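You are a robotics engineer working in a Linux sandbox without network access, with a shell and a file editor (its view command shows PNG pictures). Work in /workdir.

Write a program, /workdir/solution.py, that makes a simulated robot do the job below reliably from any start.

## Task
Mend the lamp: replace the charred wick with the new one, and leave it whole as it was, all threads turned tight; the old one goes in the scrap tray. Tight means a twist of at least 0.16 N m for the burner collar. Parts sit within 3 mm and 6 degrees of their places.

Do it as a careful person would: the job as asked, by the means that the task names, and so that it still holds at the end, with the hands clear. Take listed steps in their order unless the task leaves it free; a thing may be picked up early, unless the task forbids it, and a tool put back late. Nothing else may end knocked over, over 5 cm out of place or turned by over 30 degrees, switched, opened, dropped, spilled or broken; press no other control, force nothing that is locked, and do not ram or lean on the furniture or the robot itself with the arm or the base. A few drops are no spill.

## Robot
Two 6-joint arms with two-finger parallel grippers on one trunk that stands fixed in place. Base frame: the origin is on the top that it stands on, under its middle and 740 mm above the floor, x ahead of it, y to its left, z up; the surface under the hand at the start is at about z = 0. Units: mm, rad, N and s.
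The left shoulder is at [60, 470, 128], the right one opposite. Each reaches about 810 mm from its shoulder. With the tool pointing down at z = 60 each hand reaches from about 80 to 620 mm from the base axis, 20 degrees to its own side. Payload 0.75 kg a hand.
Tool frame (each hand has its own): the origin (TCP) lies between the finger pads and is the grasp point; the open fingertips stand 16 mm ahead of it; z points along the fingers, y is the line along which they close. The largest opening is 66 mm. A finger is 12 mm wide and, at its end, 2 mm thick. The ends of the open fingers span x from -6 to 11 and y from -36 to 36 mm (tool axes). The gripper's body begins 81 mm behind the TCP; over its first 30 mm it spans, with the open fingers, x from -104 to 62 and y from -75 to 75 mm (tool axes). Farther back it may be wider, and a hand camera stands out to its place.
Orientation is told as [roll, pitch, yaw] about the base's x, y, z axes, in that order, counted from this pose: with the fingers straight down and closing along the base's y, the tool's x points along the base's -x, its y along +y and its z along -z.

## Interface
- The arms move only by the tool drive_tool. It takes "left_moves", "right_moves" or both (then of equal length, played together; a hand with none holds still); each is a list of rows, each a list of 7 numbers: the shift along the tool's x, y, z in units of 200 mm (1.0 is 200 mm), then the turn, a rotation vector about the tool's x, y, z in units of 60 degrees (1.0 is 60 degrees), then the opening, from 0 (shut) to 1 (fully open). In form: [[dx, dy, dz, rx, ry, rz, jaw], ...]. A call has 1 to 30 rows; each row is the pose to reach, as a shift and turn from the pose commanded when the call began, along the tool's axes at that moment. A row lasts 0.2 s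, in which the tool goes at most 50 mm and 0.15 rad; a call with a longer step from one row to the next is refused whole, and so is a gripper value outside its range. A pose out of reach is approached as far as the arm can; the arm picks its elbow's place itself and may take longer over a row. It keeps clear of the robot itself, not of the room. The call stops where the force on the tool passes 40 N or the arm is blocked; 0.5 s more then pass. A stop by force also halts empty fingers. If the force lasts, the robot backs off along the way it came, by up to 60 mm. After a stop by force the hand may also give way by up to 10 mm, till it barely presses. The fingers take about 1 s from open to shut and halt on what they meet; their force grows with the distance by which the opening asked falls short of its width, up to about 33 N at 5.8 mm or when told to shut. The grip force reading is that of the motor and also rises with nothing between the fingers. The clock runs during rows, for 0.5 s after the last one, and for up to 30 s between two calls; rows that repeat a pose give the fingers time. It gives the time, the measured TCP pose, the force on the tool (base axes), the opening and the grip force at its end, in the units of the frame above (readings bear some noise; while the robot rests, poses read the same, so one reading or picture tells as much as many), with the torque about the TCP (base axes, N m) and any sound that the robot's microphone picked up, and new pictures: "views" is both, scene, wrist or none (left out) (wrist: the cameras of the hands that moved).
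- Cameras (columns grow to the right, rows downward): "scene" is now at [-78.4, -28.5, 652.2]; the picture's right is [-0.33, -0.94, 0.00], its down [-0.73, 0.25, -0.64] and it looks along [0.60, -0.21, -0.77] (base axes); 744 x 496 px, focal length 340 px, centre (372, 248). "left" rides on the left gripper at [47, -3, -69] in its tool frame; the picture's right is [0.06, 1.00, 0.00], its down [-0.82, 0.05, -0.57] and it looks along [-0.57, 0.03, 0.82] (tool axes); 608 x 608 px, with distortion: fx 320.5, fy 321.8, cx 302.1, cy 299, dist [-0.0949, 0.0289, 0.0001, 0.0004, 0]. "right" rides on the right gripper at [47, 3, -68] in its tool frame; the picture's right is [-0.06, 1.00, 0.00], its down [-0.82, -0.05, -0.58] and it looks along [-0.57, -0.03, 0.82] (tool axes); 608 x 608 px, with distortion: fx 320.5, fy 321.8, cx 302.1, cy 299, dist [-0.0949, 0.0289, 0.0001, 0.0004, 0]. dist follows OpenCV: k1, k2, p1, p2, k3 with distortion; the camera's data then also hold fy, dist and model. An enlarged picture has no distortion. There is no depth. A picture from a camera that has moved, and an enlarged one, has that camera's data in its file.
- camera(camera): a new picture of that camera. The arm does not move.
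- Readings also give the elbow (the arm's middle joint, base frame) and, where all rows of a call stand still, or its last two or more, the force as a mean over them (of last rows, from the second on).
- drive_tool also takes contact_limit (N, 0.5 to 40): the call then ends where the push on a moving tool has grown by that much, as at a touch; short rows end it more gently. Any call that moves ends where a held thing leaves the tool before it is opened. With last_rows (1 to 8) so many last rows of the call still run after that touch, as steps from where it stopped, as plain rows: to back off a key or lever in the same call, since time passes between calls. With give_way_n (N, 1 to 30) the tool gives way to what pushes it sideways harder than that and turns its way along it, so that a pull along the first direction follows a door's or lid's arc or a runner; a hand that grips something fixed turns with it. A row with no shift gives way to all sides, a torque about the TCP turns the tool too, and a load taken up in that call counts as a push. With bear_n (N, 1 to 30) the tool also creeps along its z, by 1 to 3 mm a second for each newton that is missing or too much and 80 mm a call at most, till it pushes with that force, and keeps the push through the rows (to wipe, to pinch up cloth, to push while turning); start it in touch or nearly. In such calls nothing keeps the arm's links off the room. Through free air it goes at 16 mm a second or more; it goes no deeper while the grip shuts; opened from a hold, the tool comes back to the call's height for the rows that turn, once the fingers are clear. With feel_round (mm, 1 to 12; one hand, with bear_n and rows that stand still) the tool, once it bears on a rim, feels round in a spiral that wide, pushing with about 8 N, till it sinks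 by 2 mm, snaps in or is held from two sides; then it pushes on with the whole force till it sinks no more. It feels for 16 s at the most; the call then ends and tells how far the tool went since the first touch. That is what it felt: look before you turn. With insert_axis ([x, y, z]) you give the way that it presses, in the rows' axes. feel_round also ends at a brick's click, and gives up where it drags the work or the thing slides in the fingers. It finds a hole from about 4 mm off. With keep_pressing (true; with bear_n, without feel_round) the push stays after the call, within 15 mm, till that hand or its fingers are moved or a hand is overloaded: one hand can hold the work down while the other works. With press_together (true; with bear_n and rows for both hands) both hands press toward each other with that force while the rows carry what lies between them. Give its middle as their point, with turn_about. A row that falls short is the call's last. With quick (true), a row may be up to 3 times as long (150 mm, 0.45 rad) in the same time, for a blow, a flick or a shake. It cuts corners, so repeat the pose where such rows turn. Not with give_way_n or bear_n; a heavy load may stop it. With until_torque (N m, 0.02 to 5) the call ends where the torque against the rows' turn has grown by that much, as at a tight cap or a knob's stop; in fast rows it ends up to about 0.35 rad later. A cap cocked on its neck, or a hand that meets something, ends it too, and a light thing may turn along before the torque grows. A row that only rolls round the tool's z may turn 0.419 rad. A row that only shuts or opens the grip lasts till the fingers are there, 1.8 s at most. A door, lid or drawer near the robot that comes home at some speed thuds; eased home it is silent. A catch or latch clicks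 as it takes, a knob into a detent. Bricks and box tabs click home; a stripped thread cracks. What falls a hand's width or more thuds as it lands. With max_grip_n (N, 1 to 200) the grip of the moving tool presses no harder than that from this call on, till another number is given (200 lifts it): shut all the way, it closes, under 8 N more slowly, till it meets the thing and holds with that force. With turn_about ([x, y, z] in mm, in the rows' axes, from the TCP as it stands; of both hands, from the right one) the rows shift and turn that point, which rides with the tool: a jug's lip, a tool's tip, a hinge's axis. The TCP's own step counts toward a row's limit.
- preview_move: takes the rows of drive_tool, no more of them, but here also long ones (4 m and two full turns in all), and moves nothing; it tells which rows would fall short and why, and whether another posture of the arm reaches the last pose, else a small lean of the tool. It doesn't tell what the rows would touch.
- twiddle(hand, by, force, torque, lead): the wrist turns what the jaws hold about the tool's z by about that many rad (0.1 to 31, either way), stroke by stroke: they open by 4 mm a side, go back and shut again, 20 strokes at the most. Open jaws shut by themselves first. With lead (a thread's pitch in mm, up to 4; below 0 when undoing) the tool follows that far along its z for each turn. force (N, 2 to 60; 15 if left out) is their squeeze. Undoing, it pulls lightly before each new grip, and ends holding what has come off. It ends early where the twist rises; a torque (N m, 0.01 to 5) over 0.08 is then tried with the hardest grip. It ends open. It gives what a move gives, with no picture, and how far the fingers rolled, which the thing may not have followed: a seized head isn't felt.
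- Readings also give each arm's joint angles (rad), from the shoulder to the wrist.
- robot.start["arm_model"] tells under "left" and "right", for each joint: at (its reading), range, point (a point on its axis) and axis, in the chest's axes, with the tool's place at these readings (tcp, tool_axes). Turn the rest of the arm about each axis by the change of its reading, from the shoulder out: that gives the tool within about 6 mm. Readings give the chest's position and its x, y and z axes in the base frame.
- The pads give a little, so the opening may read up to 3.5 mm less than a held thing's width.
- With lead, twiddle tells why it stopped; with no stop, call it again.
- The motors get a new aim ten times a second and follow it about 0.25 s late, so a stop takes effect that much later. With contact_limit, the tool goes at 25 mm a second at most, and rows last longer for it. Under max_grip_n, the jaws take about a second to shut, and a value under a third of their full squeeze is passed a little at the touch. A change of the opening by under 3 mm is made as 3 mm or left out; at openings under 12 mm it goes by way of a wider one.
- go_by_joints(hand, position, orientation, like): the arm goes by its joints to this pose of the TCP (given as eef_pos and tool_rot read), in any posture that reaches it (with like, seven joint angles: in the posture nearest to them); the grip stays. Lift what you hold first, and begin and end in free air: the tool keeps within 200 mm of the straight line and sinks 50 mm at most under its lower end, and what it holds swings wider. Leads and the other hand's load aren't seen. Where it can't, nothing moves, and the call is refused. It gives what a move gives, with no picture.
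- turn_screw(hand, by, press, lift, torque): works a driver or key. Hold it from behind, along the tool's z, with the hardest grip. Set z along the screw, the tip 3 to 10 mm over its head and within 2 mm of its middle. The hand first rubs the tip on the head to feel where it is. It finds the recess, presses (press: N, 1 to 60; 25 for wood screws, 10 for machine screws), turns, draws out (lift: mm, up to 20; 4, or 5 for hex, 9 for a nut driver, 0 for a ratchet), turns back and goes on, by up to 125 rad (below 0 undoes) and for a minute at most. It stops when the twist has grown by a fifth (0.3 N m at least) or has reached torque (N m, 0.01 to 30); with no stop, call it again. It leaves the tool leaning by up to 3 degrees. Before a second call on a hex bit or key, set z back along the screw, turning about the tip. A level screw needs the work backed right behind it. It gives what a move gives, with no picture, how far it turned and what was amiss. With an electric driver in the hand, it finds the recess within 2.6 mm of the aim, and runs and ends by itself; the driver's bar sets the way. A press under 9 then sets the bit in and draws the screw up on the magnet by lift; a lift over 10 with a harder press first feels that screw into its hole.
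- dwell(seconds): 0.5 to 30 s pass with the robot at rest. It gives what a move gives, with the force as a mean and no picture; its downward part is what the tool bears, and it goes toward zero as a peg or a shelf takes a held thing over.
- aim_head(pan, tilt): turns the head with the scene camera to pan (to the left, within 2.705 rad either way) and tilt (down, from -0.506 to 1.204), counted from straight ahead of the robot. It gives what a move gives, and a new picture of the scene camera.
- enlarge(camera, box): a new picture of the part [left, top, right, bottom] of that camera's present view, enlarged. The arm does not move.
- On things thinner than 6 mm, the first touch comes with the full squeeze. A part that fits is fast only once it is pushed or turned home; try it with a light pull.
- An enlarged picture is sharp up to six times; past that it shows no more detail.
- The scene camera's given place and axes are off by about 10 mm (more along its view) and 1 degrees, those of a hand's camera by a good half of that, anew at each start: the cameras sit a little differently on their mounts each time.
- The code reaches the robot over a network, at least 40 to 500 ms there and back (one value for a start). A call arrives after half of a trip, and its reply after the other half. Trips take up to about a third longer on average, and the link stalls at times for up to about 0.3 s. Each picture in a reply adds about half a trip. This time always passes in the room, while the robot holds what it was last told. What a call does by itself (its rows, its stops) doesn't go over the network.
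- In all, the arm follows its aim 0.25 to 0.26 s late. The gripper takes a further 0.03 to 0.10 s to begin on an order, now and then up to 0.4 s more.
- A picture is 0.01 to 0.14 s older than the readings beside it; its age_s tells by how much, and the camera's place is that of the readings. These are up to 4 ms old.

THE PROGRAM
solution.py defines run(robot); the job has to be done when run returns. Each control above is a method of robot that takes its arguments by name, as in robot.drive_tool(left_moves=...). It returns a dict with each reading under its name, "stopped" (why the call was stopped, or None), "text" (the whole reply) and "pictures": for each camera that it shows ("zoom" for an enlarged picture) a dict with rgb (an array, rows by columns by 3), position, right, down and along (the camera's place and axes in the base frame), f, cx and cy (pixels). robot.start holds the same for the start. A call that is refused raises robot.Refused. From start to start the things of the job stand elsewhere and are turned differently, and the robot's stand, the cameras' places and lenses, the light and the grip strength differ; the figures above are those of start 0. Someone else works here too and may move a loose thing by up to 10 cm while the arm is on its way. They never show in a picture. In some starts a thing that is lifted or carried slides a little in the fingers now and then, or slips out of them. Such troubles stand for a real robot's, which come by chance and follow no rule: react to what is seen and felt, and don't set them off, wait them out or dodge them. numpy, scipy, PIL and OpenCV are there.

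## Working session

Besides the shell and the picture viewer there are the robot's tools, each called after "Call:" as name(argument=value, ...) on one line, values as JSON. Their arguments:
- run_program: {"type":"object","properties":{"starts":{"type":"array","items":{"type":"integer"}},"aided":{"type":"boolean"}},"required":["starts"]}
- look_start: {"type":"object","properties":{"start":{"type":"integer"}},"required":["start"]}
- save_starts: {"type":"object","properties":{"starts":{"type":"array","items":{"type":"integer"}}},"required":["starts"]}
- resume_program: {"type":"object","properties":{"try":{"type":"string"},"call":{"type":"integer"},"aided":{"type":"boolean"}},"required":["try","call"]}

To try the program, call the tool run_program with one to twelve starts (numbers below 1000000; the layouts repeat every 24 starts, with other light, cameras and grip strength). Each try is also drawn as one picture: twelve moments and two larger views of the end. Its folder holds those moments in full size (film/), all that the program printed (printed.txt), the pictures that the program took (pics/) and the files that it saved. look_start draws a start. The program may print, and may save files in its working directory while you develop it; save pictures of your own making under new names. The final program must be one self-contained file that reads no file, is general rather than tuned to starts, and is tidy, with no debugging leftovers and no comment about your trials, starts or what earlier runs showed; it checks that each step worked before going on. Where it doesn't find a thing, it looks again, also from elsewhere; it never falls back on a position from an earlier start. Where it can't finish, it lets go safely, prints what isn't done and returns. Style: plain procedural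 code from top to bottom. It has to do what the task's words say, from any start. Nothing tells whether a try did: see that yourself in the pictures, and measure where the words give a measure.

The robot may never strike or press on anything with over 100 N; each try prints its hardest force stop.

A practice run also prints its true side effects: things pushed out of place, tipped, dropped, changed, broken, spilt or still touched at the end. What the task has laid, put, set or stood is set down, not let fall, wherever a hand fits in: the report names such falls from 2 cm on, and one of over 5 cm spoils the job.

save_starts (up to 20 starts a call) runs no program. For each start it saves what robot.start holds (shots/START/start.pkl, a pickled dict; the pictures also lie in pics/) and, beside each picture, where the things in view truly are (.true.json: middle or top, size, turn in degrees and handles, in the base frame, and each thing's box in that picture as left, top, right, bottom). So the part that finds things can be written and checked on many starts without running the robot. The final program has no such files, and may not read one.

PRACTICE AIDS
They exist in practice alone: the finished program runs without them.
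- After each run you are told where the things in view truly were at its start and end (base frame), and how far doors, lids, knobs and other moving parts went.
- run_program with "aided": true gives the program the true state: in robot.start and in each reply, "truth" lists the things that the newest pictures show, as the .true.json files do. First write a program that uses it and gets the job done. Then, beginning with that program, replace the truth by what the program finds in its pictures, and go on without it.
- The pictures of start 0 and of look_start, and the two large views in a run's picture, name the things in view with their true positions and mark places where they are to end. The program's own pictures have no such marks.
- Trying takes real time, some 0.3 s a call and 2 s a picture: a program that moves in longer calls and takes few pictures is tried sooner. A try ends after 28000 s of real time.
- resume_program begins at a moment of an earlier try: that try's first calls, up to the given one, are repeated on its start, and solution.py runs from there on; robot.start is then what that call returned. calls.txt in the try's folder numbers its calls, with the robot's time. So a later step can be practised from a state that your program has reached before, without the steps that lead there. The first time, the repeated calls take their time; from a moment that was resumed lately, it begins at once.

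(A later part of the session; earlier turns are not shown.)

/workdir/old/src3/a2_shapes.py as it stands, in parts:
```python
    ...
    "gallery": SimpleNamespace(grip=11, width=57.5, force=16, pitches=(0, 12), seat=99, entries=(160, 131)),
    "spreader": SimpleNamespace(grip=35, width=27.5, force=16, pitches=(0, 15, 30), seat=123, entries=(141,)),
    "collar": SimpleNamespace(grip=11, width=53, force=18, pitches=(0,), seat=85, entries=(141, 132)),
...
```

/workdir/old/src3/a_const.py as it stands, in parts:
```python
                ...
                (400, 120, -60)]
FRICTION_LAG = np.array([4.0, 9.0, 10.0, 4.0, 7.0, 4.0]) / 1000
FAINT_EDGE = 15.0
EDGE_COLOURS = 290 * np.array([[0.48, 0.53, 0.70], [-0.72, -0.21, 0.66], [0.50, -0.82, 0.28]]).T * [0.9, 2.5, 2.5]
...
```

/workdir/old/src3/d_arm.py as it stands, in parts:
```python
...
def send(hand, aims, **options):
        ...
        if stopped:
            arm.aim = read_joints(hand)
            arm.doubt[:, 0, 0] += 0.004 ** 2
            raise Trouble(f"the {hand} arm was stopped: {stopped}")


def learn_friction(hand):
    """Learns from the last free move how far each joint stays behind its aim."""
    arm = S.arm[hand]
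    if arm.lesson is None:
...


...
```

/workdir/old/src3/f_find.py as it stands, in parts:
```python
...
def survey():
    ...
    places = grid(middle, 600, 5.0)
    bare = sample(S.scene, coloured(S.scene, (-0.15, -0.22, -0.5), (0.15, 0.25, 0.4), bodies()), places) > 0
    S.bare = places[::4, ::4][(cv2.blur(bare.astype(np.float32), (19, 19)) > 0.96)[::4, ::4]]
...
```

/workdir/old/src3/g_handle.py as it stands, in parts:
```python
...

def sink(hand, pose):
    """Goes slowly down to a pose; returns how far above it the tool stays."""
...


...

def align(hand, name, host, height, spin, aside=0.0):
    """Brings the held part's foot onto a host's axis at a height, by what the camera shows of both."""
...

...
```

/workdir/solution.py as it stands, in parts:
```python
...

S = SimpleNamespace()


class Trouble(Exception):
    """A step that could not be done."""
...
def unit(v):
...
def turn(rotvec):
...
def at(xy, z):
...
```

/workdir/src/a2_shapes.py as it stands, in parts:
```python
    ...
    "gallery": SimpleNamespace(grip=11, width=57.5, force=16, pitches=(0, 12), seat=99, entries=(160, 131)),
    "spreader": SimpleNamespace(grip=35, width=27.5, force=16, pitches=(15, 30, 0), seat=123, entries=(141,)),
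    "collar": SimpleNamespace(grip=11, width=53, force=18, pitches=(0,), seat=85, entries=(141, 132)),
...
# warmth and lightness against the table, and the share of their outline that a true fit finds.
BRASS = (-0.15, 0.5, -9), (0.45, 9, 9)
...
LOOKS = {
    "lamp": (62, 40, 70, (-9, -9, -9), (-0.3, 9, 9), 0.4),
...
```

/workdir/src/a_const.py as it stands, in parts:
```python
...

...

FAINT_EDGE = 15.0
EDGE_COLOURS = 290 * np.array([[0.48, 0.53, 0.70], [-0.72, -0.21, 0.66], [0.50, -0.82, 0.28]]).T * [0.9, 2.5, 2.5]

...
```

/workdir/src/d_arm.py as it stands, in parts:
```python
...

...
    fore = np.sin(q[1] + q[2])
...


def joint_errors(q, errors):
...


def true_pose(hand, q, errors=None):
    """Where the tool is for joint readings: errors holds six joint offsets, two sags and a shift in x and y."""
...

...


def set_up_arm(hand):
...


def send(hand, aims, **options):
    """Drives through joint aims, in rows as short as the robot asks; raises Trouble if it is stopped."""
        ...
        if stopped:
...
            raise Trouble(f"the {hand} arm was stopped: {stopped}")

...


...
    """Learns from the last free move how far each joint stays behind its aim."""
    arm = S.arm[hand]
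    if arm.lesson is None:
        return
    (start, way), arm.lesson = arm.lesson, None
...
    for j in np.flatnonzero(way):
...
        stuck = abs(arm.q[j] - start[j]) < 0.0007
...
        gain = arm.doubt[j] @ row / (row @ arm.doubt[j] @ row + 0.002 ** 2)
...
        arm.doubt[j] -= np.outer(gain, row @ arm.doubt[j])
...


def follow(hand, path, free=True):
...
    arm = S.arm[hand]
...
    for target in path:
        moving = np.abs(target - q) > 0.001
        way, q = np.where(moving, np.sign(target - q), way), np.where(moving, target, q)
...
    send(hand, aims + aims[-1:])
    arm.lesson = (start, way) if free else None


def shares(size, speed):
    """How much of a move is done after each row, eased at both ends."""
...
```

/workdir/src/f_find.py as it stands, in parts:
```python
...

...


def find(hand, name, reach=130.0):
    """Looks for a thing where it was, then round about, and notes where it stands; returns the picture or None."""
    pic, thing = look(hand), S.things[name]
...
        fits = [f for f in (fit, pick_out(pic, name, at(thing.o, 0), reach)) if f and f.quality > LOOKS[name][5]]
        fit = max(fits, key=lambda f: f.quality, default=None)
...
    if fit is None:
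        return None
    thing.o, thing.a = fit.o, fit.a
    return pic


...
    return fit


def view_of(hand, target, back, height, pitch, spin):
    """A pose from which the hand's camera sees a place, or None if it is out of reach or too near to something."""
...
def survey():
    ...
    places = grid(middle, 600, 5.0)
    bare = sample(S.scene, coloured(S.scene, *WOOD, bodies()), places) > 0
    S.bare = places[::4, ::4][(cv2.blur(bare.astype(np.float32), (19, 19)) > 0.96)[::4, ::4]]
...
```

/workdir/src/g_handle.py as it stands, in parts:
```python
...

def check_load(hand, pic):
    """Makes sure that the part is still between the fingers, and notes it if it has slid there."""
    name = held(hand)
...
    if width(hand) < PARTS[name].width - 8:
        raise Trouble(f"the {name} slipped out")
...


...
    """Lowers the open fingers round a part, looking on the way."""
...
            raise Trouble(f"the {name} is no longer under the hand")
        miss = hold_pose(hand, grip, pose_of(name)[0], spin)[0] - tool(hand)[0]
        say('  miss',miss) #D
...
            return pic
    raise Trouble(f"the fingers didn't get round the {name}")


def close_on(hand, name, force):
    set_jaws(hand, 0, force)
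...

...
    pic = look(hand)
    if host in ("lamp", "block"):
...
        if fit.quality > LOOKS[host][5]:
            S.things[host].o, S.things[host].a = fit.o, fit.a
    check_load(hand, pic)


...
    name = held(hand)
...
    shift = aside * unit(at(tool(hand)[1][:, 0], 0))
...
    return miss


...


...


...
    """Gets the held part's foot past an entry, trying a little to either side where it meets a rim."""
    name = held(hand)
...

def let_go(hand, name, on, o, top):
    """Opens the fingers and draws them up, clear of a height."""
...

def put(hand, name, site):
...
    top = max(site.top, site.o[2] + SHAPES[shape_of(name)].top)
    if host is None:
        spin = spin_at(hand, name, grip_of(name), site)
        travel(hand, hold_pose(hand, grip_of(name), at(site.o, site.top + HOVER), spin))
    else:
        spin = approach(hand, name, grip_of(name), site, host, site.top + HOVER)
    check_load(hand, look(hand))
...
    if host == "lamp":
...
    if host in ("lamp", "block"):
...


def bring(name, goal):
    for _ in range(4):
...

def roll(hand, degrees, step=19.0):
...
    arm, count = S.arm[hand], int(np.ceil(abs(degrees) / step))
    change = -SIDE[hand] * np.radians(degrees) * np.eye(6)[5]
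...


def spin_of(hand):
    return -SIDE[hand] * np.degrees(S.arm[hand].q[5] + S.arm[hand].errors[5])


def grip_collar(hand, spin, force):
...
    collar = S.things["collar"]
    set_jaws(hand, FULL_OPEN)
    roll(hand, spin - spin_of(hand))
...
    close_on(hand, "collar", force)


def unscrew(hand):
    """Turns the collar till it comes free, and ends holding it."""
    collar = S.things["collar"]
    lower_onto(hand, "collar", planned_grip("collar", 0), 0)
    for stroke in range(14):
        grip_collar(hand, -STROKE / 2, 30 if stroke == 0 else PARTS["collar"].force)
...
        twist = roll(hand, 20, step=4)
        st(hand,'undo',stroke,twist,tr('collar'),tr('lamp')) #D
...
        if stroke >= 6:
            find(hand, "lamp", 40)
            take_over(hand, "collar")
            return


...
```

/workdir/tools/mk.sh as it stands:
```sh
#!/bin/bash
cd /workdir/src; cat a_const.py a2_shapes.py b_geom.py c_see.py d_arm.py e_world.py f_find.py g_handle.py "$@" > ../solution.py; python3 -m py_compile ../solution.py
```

```bash
cd /workdir/src; mkdir -p ../old/src3; cp *.py ../old/src3/
python3 - <<'E'
import re
def sub(f,a,b,cnt=1):
    s=open(f).read(); assert a in s,(f,a); open(f,'w').write(s.replace(a,b,cnt))
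def between(f,a,b,new):
    s=open(f).read(); i=s.index(a); j=s.index(b,i) if b else len(s); open(f,'w').write(s[:i]+new+s[j:])
sub('a_const.py','FRICTION_LAG = np.array([4.0, 9.0, 10.0, 4.0, 7.0, 4.0]) / 1000\n','''
# How far each joint's aim has to lead it: for its sag, for its friction, and for both again with the arm's reach.
LEAD = np.array([[0, 3, 0, 0], [-14, 11, -14, 8], [-7, 7, -7, 0], [0, 1.5, 0, 0], [0, 4, -3, 0], [0, 2.5, 0, 0]]) / 1000

''')
s=open('a2_shapes.py').read(); i=s.index('\nS = SimpleNamespace()'); open('a2_shapes.py','w').write(s[:i])
sub('a2_shapes.py','pitches=(0, 15, 30), seat=123','pitches=(15, 30, 0), seat=123')
sub('a2_shapes.py','BRASS = (-0.15, 0.5, -9), (0.45, 9, 9)\n','BRASS = (-0.15, 0.5, -9), (0.45, 9, 9)\nWOOD = (-0.15, -0.22, -0.5), (0.15, 0.25, 0.4)\n')
sub('f_find.py','coloured(S.scene, (-0.15, -0.22, -0.5), (0.15, 0.25, 0.4), bodies())','coloured(S.scene, *WOOD, bodies())')
between('d_arm.py','def joint_errors','def true_pose','''def loads(q):
    """How much more of the arm's weight each joint bears than in a middling posture."""
    fore = np.sin(q[1] + q[2])
    return np.array([0, np.sin(q[1] + ELBOW_SKEW) + 0.6 * fore - 1, fore - 1, 0, np.sin(q[1] + q[2] + q[4]), 0])


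def joint_errors(q, errors):
    return errors[:6] + loads(q) * [0, errors[6], errors[7], 0, 0, 0]


''')
between('d_arm.py','def set_up_arm','def send','''def read_pose(hand):
    """The joint angles that belong to the read pose of a tool."""
    axes = Rotation.from_euler("xyz", S.readings[hand + "_tool_rot"]).as_matrix() @ TOOL_DOWN
    return inverse(hand, np.array(S.readings[hand + "_eef_pos"], float), axes)


def set_up_arm(hand):
    """Commands the pose at which the hand is, so that the commanded pose is known from here on."""
    aim, readings = read_pose(hand), S.readings
    command("go_by_joints", hand=hand, position=list(readings[hand + "_eef_pos"]),
            orientation=list(readings[hand + "_tool_rot"]), like=list(readings[hand + "_joint angles"]))
    S.arm[hand] = SimpleNamespace(errors=np.zeros(10), mount=nominal_mount(hand), sights=[], views=[], jaw=1.0,
                                  q=read_joints(hand), aim=aim, biases=[np.zeros(6)], lesson=None, lead=LEAD.copy(),
                                  doubt=np.array([np.diag(0.3 * np.abs(row) + 0.001) ** 2 for row in LEAD]))


''')
sub('d_arm.py','''            arm.aim = read_joints(hand)
            arm.doubt[:, 0, 0] += 0.004 ** 2''','''            arm.aim = read_pose(hand)
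            arm.doubt[:, 0, 0] += 0.003 ** 2''')
between('d_arm.py','def learn_friction','def shares','''def lead_terms(q, way):
    return np.column_stack([np.ones(6), way, loads(q), loads(q) * way])


def learn_lead(hand):
    """Learns from the last free move how far each joint stays behind its aim."""
    arm = S.arm[hand]
    if arm.lesson is None:
        return
    (start, way), arm.lesson = arm.lesson, None
    arm.doubt += np.diag([1.0, 0.2, 0, 0]) * (0.0003 + 0.003 * np.linalg.norm((arm.q - start)[1:3])) ** 2
    for j in np.flatnonzero(way):
        row = lead_terms(arm.q, way)[j]
        stuck = abs(arm.q[j] - start[j]) < 0.0007
        surprise = np.clip(arm.aim[j] - arm.q[j] + stuck * way[j] * 0.001 - row @ arm.lead[j], -0.012, 0.012)
        gain = arm.doubt[j] @ row / (row @ arm.doubt[j] @ row + 0.002 ** 2)
        arm.lead[j] += gain * surprise
        arm.doubt[j] -= np.outer(gain, row @ arm.doubt[j])
    arm.lead[:, 1] = np.maximum(arm.lead[:, 1], 0.3 * LEAD[:, 1])


def follow(hand, path, free=True):
    """Drives through joint readings, each joint's aim set ahead by its lead."""
    learn_lead(hand)
    arm = S.arm[hand]
    start, q, aims, way = arm.q, arm.q, [], np.zeros(6)
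    for target in path:
        moving = np.abs(target - q) > 0.001
        way, q = np.where(moving, np.sign(target - q), way), np.where(moving, target, q)
        aims.append(q + (lead_terms(q, way) * arm.lead).sum(1))
    send(hand, aims + aims[-1:])
    arm.lesson = (start, way) if free else None


''')
sub('d_arm.py','    learn_friction(hand)\n    arm = S.arm[hand]\n    arm.jaw','    learn_lead(hand)\n    arm = S.arm[hand]\n    arm.jaw')
between('f_find.py','def find(hand','def view_of','''def within_tray(pic, near):
    """The place nearest to near that lies well inside the tray in a close picture, or None."""
    places = grid(near, 28, 4.0).reshape(-1, 3)
    points = np.vstack([ring(radius, z) for radius in (22, 36) for z in (0, SHAPES["tray"].top)])
    wood, red = (sum(sample(pic, coloured(pic, *bounds, bodies("tray")), places + point) > 0 for point in points)
                 for bounds in (WOOD, LOOKS["tray"][3:5]))
    cost = np.where((wood < 4) & (red > 14), 8 * wood + np.linalg.norm(places - near, axis=1), np.inf)
    say('tray',wood[cost.argmin()],red[cost.argmin()],wood[len(wood)//2],red[len(wood)//2]) #D
    return SimpleNamespace(o=places[cost.argmin()], a=UP, quality=1.0) if np.isfinite(cost.min()) else None


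def find(hand, name, reach=130.0):
    """Looks for a thing where it was, then round about, and notes where it stands; returns the picture or None."""
    pic, thing = look(hand), S.things[name]
    fit = within_tray(pic, thing.o) if name == "tray" else fit_thing(pic, name, thing.o)
    if name != "tray" and fit.quality < LOOKS[name][5] + 0.12:
        fits = [f for f in (fit, pick_out(pic, name, at(thing.o, 0), reach)) if f and f.quality > LOOKS[name][5]]
        fit = max(fits, key=lambda f: f.quality, default=None)
    say('find',hand,name,fit and fit.quality,fit and fit.o-thing.o,fit and fit.o,tr(name)) #D
    if fit is None:
        return None
    thing.o, thing.a = fit.o, fit.a
    return pic


def fit_on_host(pic, name, heights):
    """Fits a part by itself on its host's axis, from each of some heights; adds its height and its offset there."""
    o, a = pose_of(host_of(name))
    fit = max((refine(pic, [(shape_of(name), 0.0)], o + a * height, a, bodies(name), (0.7, 0.7, 6), 1.5, (3, 2, 1.2))
               for height in heights), key=lambda fit: fit.quality)
    fit.height, fit.aside = (fit.o - o) @ a, np.linalg.norm(np.cross(fit.o - o, a))
    say('on host',name,fit.quality,'h',fit.height,'aside',fit.aside,'lean',lean(fit.a,a),tr(name)) #D
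    return fit


''')
between('g_handle.py','def check_load','def close_on','''def check_load(hand, pic):
    """Makes sure that the part is still between the fingers, and notes it if it has slid there."""
    name = held(hand)
    thing, seen = S.things[name], S.things[name].seen
    if width(hand) < PARTS[name].width - 8:
        raise Trouble(f"the {name} slipped out")
    fit = fit_held(hand, pic, seen.o, seen.a, (5, 0.5, 5), (0.7, 5))
    if fit.quality < 0.8 * seen.quality:
        middle = seen.o + seen.a * PARTS[name].grip
        for angle in np.radians([0, 9, -9, 18, -18]):
            for slide in (0, 4, -4, 8, -8):
                a = turn([0, angle, 0]) @ seen.a
                other = fit_held(hand, pic, middle - a * (PARTS[name].grip + slide), a, (5, 0.5, 5), (0.7, 5))
                fit = other if other.quality > fit.quality + 0.05 else fit
    slid = np.linalg.norm(fit.o - seen.o) > 1.2 or lean(fit.a, seen.a) > 2.0
    say('load',name,'q %.2f/%.2f'%(fit.quality,seen.quality),fit.o-seen.o,'%.1f'%lean(fit.a,seen.a),'SLID'*bool(slid),'w',width(hand),pose_of(name)[0],tr(name)) #D
    if slid and fit.quality > 0.55 * seen.quality:
        thing.o, thing.a, thing.seen = thing.o + fit.o - seen.o, swing_onto(seen.a, fit.a) @ thing.a, fit


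def lower_onto(hand, name, grip, spin, above=22.0):
    """Lowers the open fingers round a part, looking on the way."""
    for attempt in range(9):
        move(hand, hold_pose(hand, grip, pose_of(name)[0] + UP * above * (attempt == 0), spin), speed=8)
        pic = find(hand, host_of(name), 60)
        if pic is None:
            raise Trouble(f"the {name} is no longer under the hand")
        miss = hold_pose(hand, grip, pose_of(name)[0], spin)[0] - tool(hand)[0]
        say('  miss',miss) #D
        if np.linalg.norm(miss * [1, 1, 0.7]) < 1.0 + 0.15 * attempt:
            return pic
    raise Trouble(f"the fingers didn't get round the {name}")


''')
between('g_handle.py','def sink','def let_go','''def watch(hand, host):
    """Looks at the held part and, if it is the lamp or the block, at the host below it."""
    pic = look(hand)
    if host in ("lamp", "block"):
        fit = fit_thing(pic, host, S.things[host].o)
        say('host',fit.quality,fit.o-S.things[host].o,lean(fit.a)) #D
        if fit.quality > LOOKS[host][5]:
            S.things[host].o, S.things[host].a = fit.o, fit.a
    check_load(hand, pic)


def steer(hand, site, height, spin, speed, free=False, aside=0.0):
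    """Moves the held part's foot to a height on a site's axis; returns by how much it misses that place."""
    name = held(hand)
    o, a = pose_of(site.host) if site.host else (site.o, UP)
    shift = aside * unit(at(tool(hand)[1][:, 0], 0))
    move(hand, hold_pose(hand, grip_of(name), o + a * height + shift, spin, a), speed, free)
    watch(hand, site.host)
    o, a = pose_of(site.host) if site.host else (site.o, UP)
    miss = pose_of(name)[0] - (o + a * height + shift)
    st(hand,'steer',name,height,'miss',miss) #D
    return miss


def height_over(name, site):
    return pose_of(name)[0][2] - (pose_of(site.host)[0] if site.host else site.o)[2]


def descend(hand, site, height, spin):
    """Lowers the held part along a host's axis in short steps."""
    start = height_over(held(hand), site)
    for level in np.linspace(start, height, int(np.ceil((start - height) / 13)) + 1)[1:] if start > height + 1 else ():
        if steer(hand, site, level, spin, 4)[2] > 4:
            raise Trouble(f"the {held(hand)} sticks on its way down")


def thread(hand, site, entry, spin):
    """Gets the held part's foot past an entry, trying a little to either side where it meets a rim."""
    name = held(hand)
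    for aside in (0, 0, 1, -1, 2, -2, 3, -3):
        for attempt in range(5):
            miss = steer(hand, site, entry + 4.5, spin, 5, True, aside)
            if np.linalg.norm(miss[:2]) < 0.6 + 0.1 * attempt and miss[2] < 3:
                break
        if steer(hand, site, entry - 4.5, spin, 2.5, aside=aside)[2] < 2.2:
            return
        say('RIM',name,entry,aside) #D
        lift(hand, 4, speed=3)
    raise Trouble(f"the {name} doesn't go onto the {site.host}")


def set_down(hand, site, seat, spin):
    """Lowers the held part till it bears on something, which has to be near the height of its seat."""
    name, before = held(hand), np.inf
    for depth in (-5, -2, 0, 2, 4, 6, 8, 10):
        short = steer(hand, site, seat - depth, spin, 2.5 if depth > -5 else 5)[2]
        height = height_over(name, site)
        if short > 1.6 and height > before - 0.8 and (short > 3.5 or height < seat + 2):
            follow(hand, [S.arm[hand].q], free=False)
            if abs(height - seat) > (2.5 if site.host in ("lamp", "block") else 8):
                raise Trouble(f"the {name} bears on something {height - seat:.0f} mm above its place")
            return
        before = height
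    raise Trouble(f"the {name} found nothing to stand on")


''')
between('g_handle.py','def align','def bring','''def put(hand, name, site):
    host = site.host
    top = max(site.top, site.o[2] + SHAPES[shape_of(name)].top)
    if host is None:
        spin = spin_at(hand, name, grip_of(name), site)
        travel(hand, hold_pose(hand, grip_of(name), at(site.o, site.top + HOVER), spin))
    else:
        spin = approach(hand, name, grip_of(name), site, host, site.top + HOVER)
    check_load(hand, look(hand))
    seat = seat_of(name, host) if host else 0.0
    for entry in {"lamp": PARTS[name].entries, "block": (BLOCK_TOP,)}.get(host, ()):
        descend(hand, site, entry + 10, spin)
        thread(hand, site, entry, spin)
    if host == "lamp":
        descend(hand, site, seat + 10, spin)
    set_down(hand, site, seat, spin)
    let_go(hand, name, host, UP * seat if host in ("lamp", "block") else pose_of(name)[0], top)
    pic = find(hand, host_of(name))
    if host in ("lamp", "block"):
        fit_on_host(pic, name, (seat, seat + 4, seat + 8))
    say('PUT',name,host,tr(name),tr('lamp')) #D


''')
between('g_handle.py','def roll',None,'''def roll(hand, degrees, step=19.0):
    """Turns the wrist alone, anticlockwise from above; returns the twist against it in N m."""
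    learn_lead(hand)
    arm, count = S.arm[hand], int(np.ceil(abs(degrees) / step))
    change = -SIDE[hand] * np.radians(degrees) * np.eye(6)[5]
    send(hand, [arm.aim + change * (k + 1) / count for k in range(count)] + [arm.aim + change])
    return -np.sign(degrees) * S.readings[hand + "_torque"][2]


def spin_of(hand):
    return -SIDE[hand] * np.degrees(S.arm[hand].q[5] + S.arm[hand].errors[5])


def grip_collar(hand, spin, force):
    """Takes a new hold of the collar's ring with the wrist at a spin, and notes how high the collar is."""
    collar = S.things["collar"]
    set_jaws(hand, FULL_OPEN)
    roll(hand, spin - spin_of(hand))
    fit = fit_on_host(lower_onto(hand, "collar", planned_grip("collar", 0), spin, 0), "collar", (collar.o[2],))
    collar.o = UP * np.clip(fit.height, PARTS["collar"].seat, THREAD_START)
    close_on(hand, "collar", force)


def unscrew(hand):
    """Turns the collar till it comes free, and ends holding it."""
    collar = S.things["collar"]
    lower_onto(hand, "collar", planned_grip("collar", 0), 0)
    for stroke in range(14):
        grip_collar(hand, -STROKE / 2, 30 if stroke == 0 else PARTS["collar"].force)
        for k in range(10 * (stroke == 0)): #D
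            st(hand,'break',roll(hand, 1),tr('collar'),tr('lamp')) #D
        twist = roll(hand, 20, step=4)
        st(hand,'undo',stroke,twist,tr('collar'),tr('lamp')) #D
        roll(hand, (STROKE / 2 if stroke < 6 else 0) - spin_of(hand))
        if stroke >= 6:
            find(hand, "lamp", 40)
            take_over(hand, "collar")
            return


def tighten(hand):
    """Turns the collar down its thread with a light grip, then tightens it by small steps."""
    grip = planned_grip("collar", 0)
    site = present_site("collar")
    approach(hand, "collar", grip, site, "lamp", site.top + HOVER)
    lower_onto(hand, "collar", grip, 0)
    for stroke in range(12):
        grip_collar(hand, STROKE / 2, 10)
        for k in range(11):
            twist = roll(hand, -20, 10)
            st(hand,'do',stroke,twist) #D
            if twist > 0.12:
                break
        else:
            continue
        break
    grip_collar(hand, 30, 33)
    for k in range(40):
        twist = roll(hand, -1)
        look(hand)
        st(hand,'tight',twist,tr('collar'),tr('lamp')) #D
        if twist > 0.9 or k > 15 and twist > 0.2:
            break
    roll(hand, 2)
    let_go(hand, "collar", "lamp", UP * PARTS["collar"].seat, site.top)
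''')
E
cat > x1.py <<'E'
def start(robot):
    S.robot, S.readings, S.arm, S.things, S.leaflet = robot, robot.start, {}, {}, None
    for hand in HANDS:
        set_up_arm(hand)
        calibrate_mount(hand)
    survey()
def job(robot):
    start(robot)
    for name,goal in (('chimney',None),('gallery',None),('spreader','block'),('collar',None),('old wick','tray'),('new wick','lamp'),('collar','lamp')):
        bring(name,goal)
    tighten(S.main)
    for name in ('spreader','gallery','chimney'):
        bring(name,'lamp')
E
../tools/mk.sh dev.py ex.py x1.py; grep -n "FRICTION_LAG\|learn_friction\|\.friction" ../solution.py
```

```text
(no output)
```

Call:
run_program(starts=[25,26,27,28], aided=true)

```text
start 25: the program ran to its end; ended at 781 s after 584 calls; force stops 0; side effects: none; picture: runs/018_start25/film.png
truly, at the start (base frame, mm): oil lamp base middle [238.0, 98.0, 71.0], turned -91.0 degrees; new wick middle [168.0, -67.0, 28.0], turned -29.0 degrees; flame spreader middle [238.0, 98.0, 142.0], turned -91.0 degrees; chimney gallery middle [238.0, 98.0, 111.0], turned -91.0 degrees; glass chimney middle [238.0, 98.0, 178.0], turned -91.0 degrees; burner collar middle [238.0, 98.0, 108.0], turned -91.0 degrees; charred wick middle [238.0, 98.0, 113.0], turned -91.0 degrees; scrap tray top [349.0, -234.0, 4.0], turned -94.0 degrees; spreader block middle [350.0, 220.0, 12.0], turned -90.0 degrees; lamp leaflet middle [578.0, 92.0, 133.0], turned -81.0 degrees; scrap tray middle [349.0, -234.0, 15.0], turned -94.0 degrees
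truly, at the end (base frame, mm): oil lamp base middle [238.0, 98.0, 71.0], turned -92.0 degrees; new wick middle [238.0, 98.0, 113.0], turned -15.0 degrees; flame spreader middle [237.0, 99.0, 142.0], turned -92.0 degrees; chimney gallery middle [238.0, 98.0, 111.0], turned -91.0 degrees; glass chimney middle [239.0, 97.0, 178.0], turned -91.0 degrees; burner collar middle [238.0, 98.0, 108.0], turned -112.0 degrees; charred wick middle [355.0, -233.0, 32.0], turned -94.0 degrees; scrap tray top [349.0, -233.0, 4.0], turned -94.0 degrees; spreader block middle [349.0, 220.0, 12.0], turned -90.0 degrees; lamp leaflet middle [578.0, 92.0, 133.0], turned -81.0 degrees; scrap tray middle [349.0, -233.0, 15.0], turned -94.0 degrees

start 26: the program ran to its end; ended at 556 s after 328 calls; force stops 0; side effects: lamp collar is still touched; picture: runs/018_start26/film.png
truly, at the start (base frame, mm): oil lamp base middle [231.0, 56.0, 71.0], turned -86.0 degrees; new wick middle [254.0, -74.0, 28.0], turned 91.0 degrees; flame spreader middle [231.0, 56.0, 142.0], turned -86.0 degrees; chimney gallery middle [231.0, 56.0, 111.0], turned -86.0 degrees; glass chimney middle [231.0, 56.0, 178.0], turned -86.0 degrees; burner collar middle [231.0, 56.0, 108.0], turned -86.0 degrees; charred wick middle [231.0, 56.0, 113.0], turned -86.0 degrees; scrap tray top [230.0, -264.0, 4.0], turned -115.0 degrees; spreader block middle [350.0, 220.0, 12.0], turned -90.0 degrees; scrap tray middle [230.0, -264.0, 15.0], turned -115.0 degrees; lamp leaflet middle [617.0, -32.0, 133.0], turned -87.0 degrees
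truly, at the end (base frame, mm): oil lamp base middle [231.0, 56.0, 71.0], turned -86.0 degrees; new wick middle [231.0, 56.0, 113.0], turned 94.0 degrees; flame spreader middle [350.0, 219.0, 25.0], turned -60.0 degrees; chimney gallery middle [109.0, 160.0, 12.0], turned 174.0 degrees; glass chimney middle [373.0, 417.0, 75.0], turned -28.0 degrees; burner collar middle [230.0, 58.0, 146.0], turned -96.0 degrees; charred wick middle [215.0, -263.0, 32.0], turned -105.0 degrees; scrap tray top [230.0, -264.0, 4.0], turned -115.0 degrees; spreader block middle [350.0, 220.0, 12.0], turned -90.0 degrees; scrap tray middle [230.0, -264.0, 15.0], turned -115.0 degrees; lamp leaflet middle [617.0, -32.0, 133.0], turned -87.0 degrees

start 27: the program ran to its end; ended at 820 s after 666 calls; force stops 0; side effects: lamp chimney is still touched; picture: runs/018_start27/film.png
truly, at the start (base frame, mm): oil lamp base middle [249.0, 171.0, 71.0], turned -119.0 degrees; new wick middle [436.0, 161.0, 28.0], turned -55.0 degrees; flame spreader middle [249.0, 171.0, 142.0], turned -119.0 degrees; chimney gallery middle [249.0, 171.0, 111.0], turned -119.0 degrees; glass chimney middle [249.0, 171.0, 178.0], turned -119.0 degrees; burner collar middle [249.0, 171.0, 108.0], turned -119.0 degrees; charred wick middle [249.0, 171.0, 113.0], turned -119.0 degrees; scrap tray top [321.0, -200.0, 4.0], turned -105.0 degrees; spreader block middle [400.0, 270.0, 12.0], turned -90.0 degrees; scrap tray middle [321.0, -200.0, 15.0], turned -105.0 degrees; lamp leaflet middle [631.0, 149.0, 133.0], turned -92.0 degrees
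truly, at the end (base frame, mm): oil lamp base middle [248.0, 171.0, 71.0], turned -119.0 degrees; new wick middle [248.0, 171.0, 113.0], turned -74.0 degrees; flame spreader middle [248.0, 171.0, 142.0], turned -120.0 degrees; chimney gallery middle [248.0, 170.0, 114.0], turned -119.0 degrees; glass chimney middle [249.0, 169.0, 181.0], turned -119.0 degrees; burner collar middle [248.0, 171.0, 111.0], turned 89.0 degrees; charred wick middle [325.0, -204.0, 32.0], turned -165.0 degrees; scrap tray top [322.0, -200.0, 4.0], turned -105.0 degrees; spreader block middle [400.0, 270.0, 12.0], turned -90.0 degrees; lamp leaflet middle [631.0, 149.0, 133.0], turned -92.0 degrees; scrap tray middle [322.0, -200.0, 15.0], turned -105.0 degrees

start 28: the program ran to its end; ended at 749 s after 458 calls; force stops 0; side effects: lamp wick is still touched; picture: runs/018_start28/film.png
truly, at the start (base frame, mm): oil lamp base middle [319.0, 123.0, 71.0], turned -92.0 degrees; new wick middle [457.0, -30.0, 28.0], turned 14.0 degrees; flame spreader middle [319.0, 123.0, 142.0], turned -92.0 degrees; chimney gallery middle [319.0, 123.0, 111.0], turned -92.0 degrees; glass chimney middle [319.0, 123.0, 178.0], turned -92.0 degrees; burner collar middle [319.0, 123.0, 108.0], turned -92.0 degrees; charred wick middle [319.0, 123.0, 113.0], turned -92.0 degrees; scrap tray top [327.0, -202.0, 4.0], turned -108.0 degrees; spreader block middle [400.0, 270.0, 12.0], turned -90.0 degrees; lamp leaflet middle [616.0, 230.0, 133.0], turned -88.0 degrees; scrap tray middle [327.0, -202.0, 15.0], turned -108.0 degrees
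truly, at the end (base frame, mm): oil lamp base middle [326.0, 99.0, 71.0], turned -72.0 degrees; new wick middle [326.0, 94.0, 173.0], turned 44.0 degrees; flame spreader middle [401.0, 270.0, 25.0], turned -99.0 degrees; chimney gallery middle [275.0, 271.0, 12.0], turned 4.0 degrees; glass chimney middle [114.0, 133.0, 75.0], turned -121.0 degrees; burner collar middle [357.0, 389.0, 23.0], turned -64.0 degrees; charred wick middle [323.0, -202.0, 32.0], turned -63.0 degrees; scrap tray top [328.0, -201.0, 4.0], turned -108.0 degrees; spreader block middle [400.0, 271.0, 12.0], turned -90.0 degrees; lamp leaflet middle [616.0, 230.0, 133.0], turned -88.0 degrees; scrap tray middle [328.0, -201.0, 15.0], turned -108.0 degrees
```

```bash
cd /workdir; grep -n "break\|undo\|on host collar\|\] do \|tight " runs/018_start25/say.txt | sed 's/\[[-0-9. ]*\] F/F/; s/true \[[-0-9 ]*\]//g' | cut -c1-130 | awk 'NR<24 || !/\] do / || NR%6==0' | tail -75
```

```text
15:[26 40s] took chimney w 41.20 [ 38.  -0.1 109.1] tight [ 0.3 0. -0. ] 0.1 q 0.38 loose [ 0.4 -0. -0.1] 0.2  y-91 t0
37:[57 94s] took gallery w 57.30 [ 3.8 -0.8 18.3] tight [0. 0.8 0.2] 0.3 q 0.66 loose [0.1 0.9 0.6] 0.9  y-91 t0
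54:[80 129s] took spreader w 27.40 [ 9.5 -0.6 40.2] tight [ 0.5 0.5 -0.2] 0.2 q 0.70 loose [ 1.  0.5 -0.7] 1.1  y-91 t0
103:[124 179s] on host collar 0.71 h 85.23 aside 0.15 lean 0.13  y-91 t0
104:[126 182s] break 0.09  y-91 t0  y-91 t0 F [ 4. -4.8 1.7] Tz -0.09 spin 110.5 lag -12 w 52.60 32.80
105:[127 183s] break 0.14  y-91 t0  y-91 t0 F [ 4. -4.9 2.4] Tz -0.14 spin 109.8 lag -18 w 52.60 32.60
106:[128 184s] break 0.25  y-91 t0  y-91 t0 F [ 2.9 -1.9 0.1] Tz -0.25 spin 109.2 lag -25 w 52.50 31.80
107:[129 186s] break 0.26  y-91 t0  y-91 t0 F [ 2. -2.8 0.1] Tz -0.26 spin 108.3 lag -27 w 52.40 31.20
108:[130 187s] break 0.31  y-91 t0  y-91 t0 F [ 2.8 -2.8 1. ] Tz -0.31 spin 107.3 lag -26 w 52.20 31.00
109:[131 188s] break 0.23  y-91 t0  y-91 t0 F [ 3.3 -3.6 0.7] Tz -0.23 spin 106.4 lag -29 w 51.90 30.90
110:[132 189s] break 0.25  y-91 t0  y-91 t0 F [ 1.1 -1.4 -0.2] Tz -0.25 spin 105.6 lag -32 w 51.90 30.60
111:[133 190s] break 0.28  y-91 t0  y-91 t0 F [ 1.3 -2.9 -0.1] Tz -0.28 spin 104.6 lag -32 w 51.80 30.00
112:[134 191s] break 0.35  y-91 t0  y-91 t0 F [ 4.1 -4.4 2.6] Tz -0.35 spin 103.9 lag -37 w 51.80 29.70
113:[135 192s] break 0.40  y-90 t0  y-91 t0 F [ 1.8 -2.  0. ] Tz -0.40 spin 103.1 lag -40 w 51.80 29.40
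114:[136 194s] undo 0 0.19  y-69 t0  y-91 t0 F [0.7 1.2 0.4] Tz -0.19 spin 81.8 lag -18 w 51.80 29.60
117:[141 204s] on host collar 0.71 h 86.07 aside 0.21 lean 0.16  y122 t0
118:[143 207s] undo 1 0.04  y141 t0  y-91 t0 F [-1.4 1.8 2.9] Tz -0.04 spin 90.9 lag -3 w 53.50 15.20
121:[148 217s] on host collar 0.73 h 87.00 aside 0.21 lean 0.17  y-20 t0
122:[150 221s] undo 2 0.10  y0 t0  y-91 t0 F [ 2. -2.6 -4. ] Tz -0.10 spin 91.3 lag -8 w 53.30 16.20
125:[155 230s] on host collar 0.72 h 87.91 aside 0.21 lean 0.15  y-160 t0
126:[157 233s] undo 3 0.05  y-140 t0  y-91 t0 F [-0.1 0.3 1.8] Tz -0.05 spin 91.1 lag -9 w 51.90 15.90
129:[162 243s] on host collar 0.74 h 88.81 aside 0.21 lean 0.17  y60 t0
130:[164 247s] undo 4 0.04  y79 t0  y-91 t0 F [-0.2 1.6 -2.4] Tz -0.04 spin 91.2 lag -6 w 53.30 15.60
133:[169 256s] on host collar 0.73 h 89.71 aside 0.32 lean 0.18  y-80 t0
134:[171 259s] undo 5 0.07  y-61 t0  y-91 t0 F [-1.4 2.5 3.7] Tz -0.07 spin 90.9 lag -6 w 53.50 16.00
137:[176 268s] on host collar 0.72 h 89.87 aside 0.18 lean 0.16  y139 t0
138:[178 272s] undo 6 -0.00  y159 t1  y-91 t0 F [ 2.1 -4.2 -0.1] Tz 0.00 spin 90.9 lag -8 w 51.90 15.60
140:[181 274s] took collar w 51.90 [-0.6 -0.3 21.1] tight [ 0.2 0.3 -0.1] 0.7 q 0.72 loose [ 0.3 0.4 -0.2] 0.8  y-111 t1
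164:[217 330s] took old wick w 24.40 [19.2 0. 42.9] tight [-0.3 -0.1 0.3] 0.3 q 0.74 loose [-0.2 -0.1 0.4] 0.4  y-91 t0
191:[250 379s] took new wick w 24.40 [-2.1 0.6 46.3] tight [ 0. -0.4 0.1] 0.4 q 0.68 loose [ 0. -0.4 0.2] 0.5  y-29 t0
246:[296 433s] took collar w 51.90 [-0.7 0.1 18.3] tight [ 0.1 -0.1 0.1] 0.1 q 0.68 loose [ 0.1 -0.1 0.1] 0.1  y-97 t0
293:[333 474s] on host collar 0.68 h 91.42 aside 0.37 lean 0.73  y-110 t0
302:[343 486s] on host collar 0.69 h 89.51 aside 0.06 lean 0.20  y-110 t0
305:[347 492s] do 0 0.07 F [-5.1 8.6 0.6] Tz 0.07 spin -50.0 lag 8 w 53.30 9.60
311:[353 499s] do 0 0.08 F [-3.2 3.7 0. ] Tz 0.08 spin 70.3 lag 2 w 53.30 9.40
316:[359 508s] on host collar 0.69 h 88.60 aside 0.04 lean 0.12  y30 t0
319:[363 514s] do 1 0.07 F [ 2.9 -5.3 -1.8] Tz 0.07 spin -50.2 lag 12 w 51.90 9.50
325:[369 522s] do 1 0.03 F [ 4.9 -10.4 -0.1] Tz 0.03 spin 70.1 lag 7 w 51.90 9.40
330:[375 531s] on host collar 0.68 h 87.74 aside 0.05 lean 0.10  y172 t0
333:[379 537s] do 2 0.00 F [-1.3 3.7 0.5] Tz 0.00 spin -50.0 lag 9 w 53.60 7.90
339:[385 544s] do 2 0.07 F [-2.4 4.  0.9] Tz 0.07 spin 70.0 lag 7 w 53.50 8.30
344:[391 553s] on host collar 0.69 h 86.86 aside 0.05 lean 0.13  y-48 t0
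347:[395 559s] do 3 0.02 F [ 3. -10.7  0.1] Tz 0.02 spin -49.8 lag 3 w 53.80 8.50
353:[401 567s] do 3 0.07 F [ 4.5 -10.2 -0.1] Tz 0.07 spin 69.9 lag 10 w 53.80 8.60
358:[407 576s] on host collar 0.68 h 85.92 aside 0.05 lean 0.12  y93 t0
361:[411 582s] do 4 0.03 F [-3.3 4.4 0.2] Tz 0.03 spin -50.1 lag 8 w 52.20 9.80
367:[417 590s] do 4 0.09 F [-4.  6.1 0.3] Tz 0.09 spin 69.9 lag 10 w 52.20 9.00
371:[422 596s] on host collar 0.73 h 85.26 aside 0.08 lean 0.08  y-105 t0
372:[425 599s] tight 0.10  y-105 t0  y-91 t0 F [ 3.8 -9.6 0.3] Tz 0.10 spin -29.5 lag 16 w 52.10 33.10
373:[427 600s] tight 0.32  y-105 t0  y-91 t0 F [ 2.9 -10.5  0. ] Tz 0.32 spin -29.5 lag 34 w 52.10 32.90
374:[429 601s] tight 0.38  y-105 t0  y-91 t0 F [ 1.3 -4.1 -0.5] Tz 0.38 spin -29.2 lag 46 w 52.10 32.40
375:[431 603s] tight 0.40  y-107 t0  y-91 t0 F [ 0.5 -4.5 0.1] Tz 0.40 spin -27.9 lag 40 w 52.10 32.80
376:[433 604s] tight 0.30  y-108 t0  y-91 t0 F [-0.6 -1.5 -2.1] Tz 0.30 spin -26.8 lag 40 w 52.10 32.30
377:[435 605s] tight 0.34  y-109 t0  y-91 t0 F [ 3.7 -10.4 -0.7] Tz 0.34 spin -25.9 lag 40 w 52.10 33.00
378:[437 607s] tight 0.36  y-109 t0  y-91 t0 F [ 1.1 -3.9 -0.3] Tz 0.36 spin -25.2 lag 46 w 52.10 32.70
379:[439 608s] tight 0.38  y-110 t0  y-91 t0 F [ 0.1 -4.1 -1.9] Tz 0.38 spin -23.9 lag 41 w 52.10 32.70
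380:[441 609s] tight 0.31  y-111 t0  y-91 t0 F [-2. -1.7 -2.2] Tz 0.31 spin -22.9 lag 41 w 52.10 32.70
381:[443 611s] tight 0.44  y-112 t0  y-91 t0 F [ 0.3 -4.2 0.3] Tz 0.44 spin -22.5 lag 52 w 52.10 32.90
382:[445 612s] tight 0.56  y-112 t0  y-91 t0 F [ 2.2 -9.9 -0.4] Tz 0.56 spin -22.5 lag 69 w 52.10 33.20
383:[447 613s] tight 0.74  y-112 t0  y-91 t0 F [-0.7 -4.2 -0.8] Tz 0.74 spin -22.5 lag 85 w 52.10 32.70
384:[449 614s] tight 0.82  y-112 t0  y-92 t0 F [-0.3 -3.1 -0.1] Tz 0.82 spin -22.2 lag 98 w 52.10 32.70
385:[451 616s] tight 0.94  y-112 t0  y-92 t0 F [ 1.8 -9.2 -0.3] Tz 0.94 spin -21.4 lag 101 w 52.20 33.00
392:[463 634s] took spreader w 26.50 [ 8.3 1. 39.4] tight [-0. -0.6 -0.6] 0.2 q 0.62 loose [ 0.4 -0.5 -1.1] 0.3  y-97 t1
432:[499 676s] took gallery w 57.10 [ 2.5 -0.1 17.9] tight [ 0.1 0.1 -0.1] 0.1 q 0.72 loose [ 0.1 0.1 -0.2] 0.2  y-50 t0
493:[549 739s] took chimney w 41.20 [ 38.3 -0.3 108.9] tight [ 0.4 -0. -0.3] 0.6 q 0.24 loose [ 0.5 -0.1 -0.3] 0.6  y-29 t1
```

```bash
cd /workdir; for s in 26 27 28; do echo == $s; grep "PLAN\|PUT\|SLID\|RIM\|TROUBLE\|STOP\|SOUND\|Trouble\|tray [0-9]" runs/018_start$s/say.txt | cut -c1-150; done
```

```text
== 26
[8 13s] survey tray 1.50 [ 215. -265.  0.] true [ 230 -264    0] y-115 t0
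[20 36s] PLAN chimney None left 20 None [360. 420.  0.]
[35 64s] load chimney q 0.32/0.40 [ 1.4 0.1 -0.6] 0.4 SLID w 40.50 [223.  57.1 179.8] true [230  56 179] y-86 t0
[49 88s] PUT chimney None true [373 417   0] y-28 t0 true [231  56   0] y-86 t0
[49 88s] PLAN gallery None left 0 None [100. 160.  0.]
[80 150s] PUT gallery None true [109 160   0] y174 t0 true [231  56   0] y-86 t0
[80 150s] PLAN spreader block left 15 block [334.7 213.9  6. ]
[94 176s] load spreader q 0.69/0.74 [-1.  0.1 1.1] 0.8 SLID w 27.50 [334. 213.9 43.3] true [342 212  42] y-61 t0
[112 199s] PUT spreader block true [350 219   6] y-60 t0 true [231  56   0] y-86 t0
[112 199s] PLAN collar None left 0 None [220. 220.  0.]
[210 365s] PUT collar None true [228 221   0] y0 t0 true [231  56   0] y-86 t0
[210 365s] PLAN old wick tray right 15 tray [ 215. -265.  4.]
[238 419s] tray 0 40 1 37
[238 419s] find right tray 1.00 [-4. 0. 0.] [ 211. -265.  0.] true [ 230 -264    0] y-115 t0
[247 432s] load old wick q 0.50/0.63 [ 1.3 0.1 -0.9] 1.5 SLID w 24.30 [ 211.8 -262.4  4.4] true [ 215 -264    4] y-105 t0
[251 438s] PUT old wick tray true [ 215 -263    4] y-105 t0 true [231  56   0] y-86 t0
[251 438s] PLAN new wick lamp left 0 lamp [224.  55.6 86. ]
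[298 509s] PUT new wick lamp true [231  56  85] y94 t0 true [231  56   0] y-86 t0
[298 509s] PLAN collar lamp left 0 lamp [224.1 56.4 90.6]
[328 555s] load collar q 0.70/0.65 [-1.5 0.2 -0.5] 11.3 SLID w 53.60 [224.2 55.6 123.7] true [230  58 116] y-96 t13
    raise Trouble(f"the {held(hand)} sticks on its way down")
<run_path>.Trouble: the collar sticks on its way down
== 27
[7 6s] survey tray 1.48 [ 325. -210.  0.] true [ 321 -200    0] y-105 t0
[24 34s] PLAN chimney None left 20 None [360. 460.  0.]
[37 52s] load chimney q 0.34/0.42 [ 1.5 -0.2 -0.6] 0.4 SLID w 41.10 [245.9 163.8 179.8] true [249 171 179] y-119 t0
[51 71s] PUT chimney None true [363 466   0] y-62 t0 true [249 171   0] y-119 t0
[51 71s] PLAN gallery None left 0 None [100. 140.  0.]
[82 122s] PUT gallery None true [102 145   0] y-173 t0 true [249 171   0] y-119 t0
[82 122s] PLAN spreader block left 15 block [398.2 264.  6. ]
[98 144s] load spreader q 0.68/0.73 [-1.  0.1 1. ] 0.8 SLID w 27.60 [397.6 262.2 43.9] true [399 269  42] y-92 t0
[120 167s] PUT spreader block true [400 269   6] y-92 t0 true [249 171   0] y-119 t0
[120 167s] PLAN collar None left 0 None [160. 40.  0.]
[220 311s] PUT collar None true [162  46   0] y-152 t0 true [249 171   0] y-119 t0
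[220 311s] PLAN old wick tray left 0 None [180. -60.  0.]
[251 351s] PUT old wick None true [182 -58   0] y-136 t0 true [249 171   0] y-119 t0
[251 351s] PLAN old wick tray right 0 tray [ 325. -210.  4.]
[273 390s] tray 0 33 0 33
[273 390s] find right tray 1.00 [0. 0. 0.] [ 325. -210.  0.] true [ 321 -200    0] y-105 t0
[276 394s] load old wick q 0.50/0.61 [-1.3 -0.  0.7] 0.8 SLID w 23.90 [ 324.7 -209.4  7. ] true [ 324 -204    6] y-164 t0
[286 404s] PUT old wick tray true [ 325 -204    4] y-165 t0 true [249 171   0] y-119 t0
[286 404s] PLAN new wick lamp left 0 lamp [247.2 164.9 85.4]
[339 467s] PUT new wick lamp true [249 171  85] y-73 t0 true [249 171   0] y-119 t0
[339 467s] PLAN collar lamp left 0 lamp [247.4 164.6 90.5]
[387 521s] PUT collar lamp true [249 171  90] y-133 t0 true [249 171   0] y-119 t0
[531 660s] PLAN spreader lamp left 15 lamp [246.8 165.3 123.5]
[561 696s] load spreader q 0.63/0.64 [ 1.2 -0. -0.8] 1.5 SLID w 27.60 [247.2 164.5 123.1] true [249 171 123] y-120 t1
[567 703s] PUT spreader lamp true [248 171 123] y-120 t0 true [248 171   0] y-119 t0
[567 703s] PLAN gallery lamp left 0 lamp [246.7 165.3 99.3]
[623 768s] PUT gallery lamp true [248 171 102] y-119 t0 true [248 171   0] y-119 t0
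[623 768s] PLAN chimney lamp left 20 lamp [246.9 165.4 103.1]
[665 818s] load chimney q 0.41/0.28 [ 2.5 0. -1.1] 1.6 SLID w 41.30 [247.9 161.4 106.3] true [249 169 106] y-119 t1
    raise Trouble(f"the {name} bears on something {height - seat:.0f} mm above its place")
<run_path>.Trouble: the chimney bears on something 4 mm above its place
== 28
[7 8s] survey tray 1.53 [ 335. -195.  0.] true [ 327 -202    0] y-108 t0
[21 38s] PLAN chimney None left 20 None [120. 140.  0.]
[40 73s] load chimney q 0.44/0.47 [ 3.5 0.2 -1.7] 2.0 SLID w 40.60 [120.2 135.2  2.9] true [113 132   0] y-120 t2
[42 75s] load chimney q 0.41/0.44 [ 2.6 0.3 -1.2] 1.6 SLID w 40.60 [120.2 136.  2.7] true [114 132   0] y-121 t1
[46 81s] PUT chimney None true [114 133   0] y-121 t0 true [319 123   0] y-92 t0
[46 81s] PLAN gallery None left 0 None [280. 280.  0.]
[77 141s] PUT gallery None true [275 271   0] y4 t0 true [319 123   0] y-92 t0
[77 141s] PLAN spreader block left 15 block [402.8 276.1  6. ]
[113 193s] PUT spreader block true [401 270   6] y-99 t0 true [319 123   0] y-92 t0
[113 193s] PLAN collar None left 0 None [360. 400.  0.]
[198 341s] STOPPED drive_tool stopped in row 13 (left hand): the held thing left the tool; the commanded pose is now the measured one
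[198 341s] TROUBLE the left arm was stopped: stopped in row 13 (left hand): the held thing left the tool; the commanded pose is now the measured one
[200 345s] PLAN collar None left 0 None [360. 400.  0.]
[228 385s] STOPPED drive_tool stopped in row 9 (left hand): the held thing left the tool; the commanded pose is now the measured one
[228 385s] TROUBLE the left arm was stopped: stopped in row 9 (left hand): the held thing left the tool; the commanded pose is now the measured one
[230 390s] PLAN collar None left 0 None [360. 400.  0.]
[328 555s] PUT collar None true [357 389   0] y-64 t0 true [326 100   0] y-72 t0
[328 555s] PLAN old wick tray right 30 tray [ 335. -195.  4.]
[358 607s] tray 0 40 2 32
[358 607s] find right tray 1.00 [-4. 0. 0.] [ 331. -195.  0.] true [ 327 -202    0] y-108 t0
[371 625s] PUT old wick tray true [ 323 -202    4] y-63 t0 true [326 100   0] y-72 t0
[371 625s] PLAN new wick lamp left 30 lamp [331.7 106.5 85.1]
[404 676s] RIM new wick 141 0
[415 690s] RIM new wick 141 0
[424 702s] RIM new wick 141 1
[431 711s] RIM new wick 141 -1
[436 718s] RIM new wick 141 2
[447 732s] RIM new wick 141 -2
[452 739s] RIM new wick 141 3
[457 746s] RIM new wick 141 -3
    raise Trouble(f"the {name} doesn't go onto the {site.host}")
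<run_path>.Trouble: the new wick doesn't go onto the lamp
```

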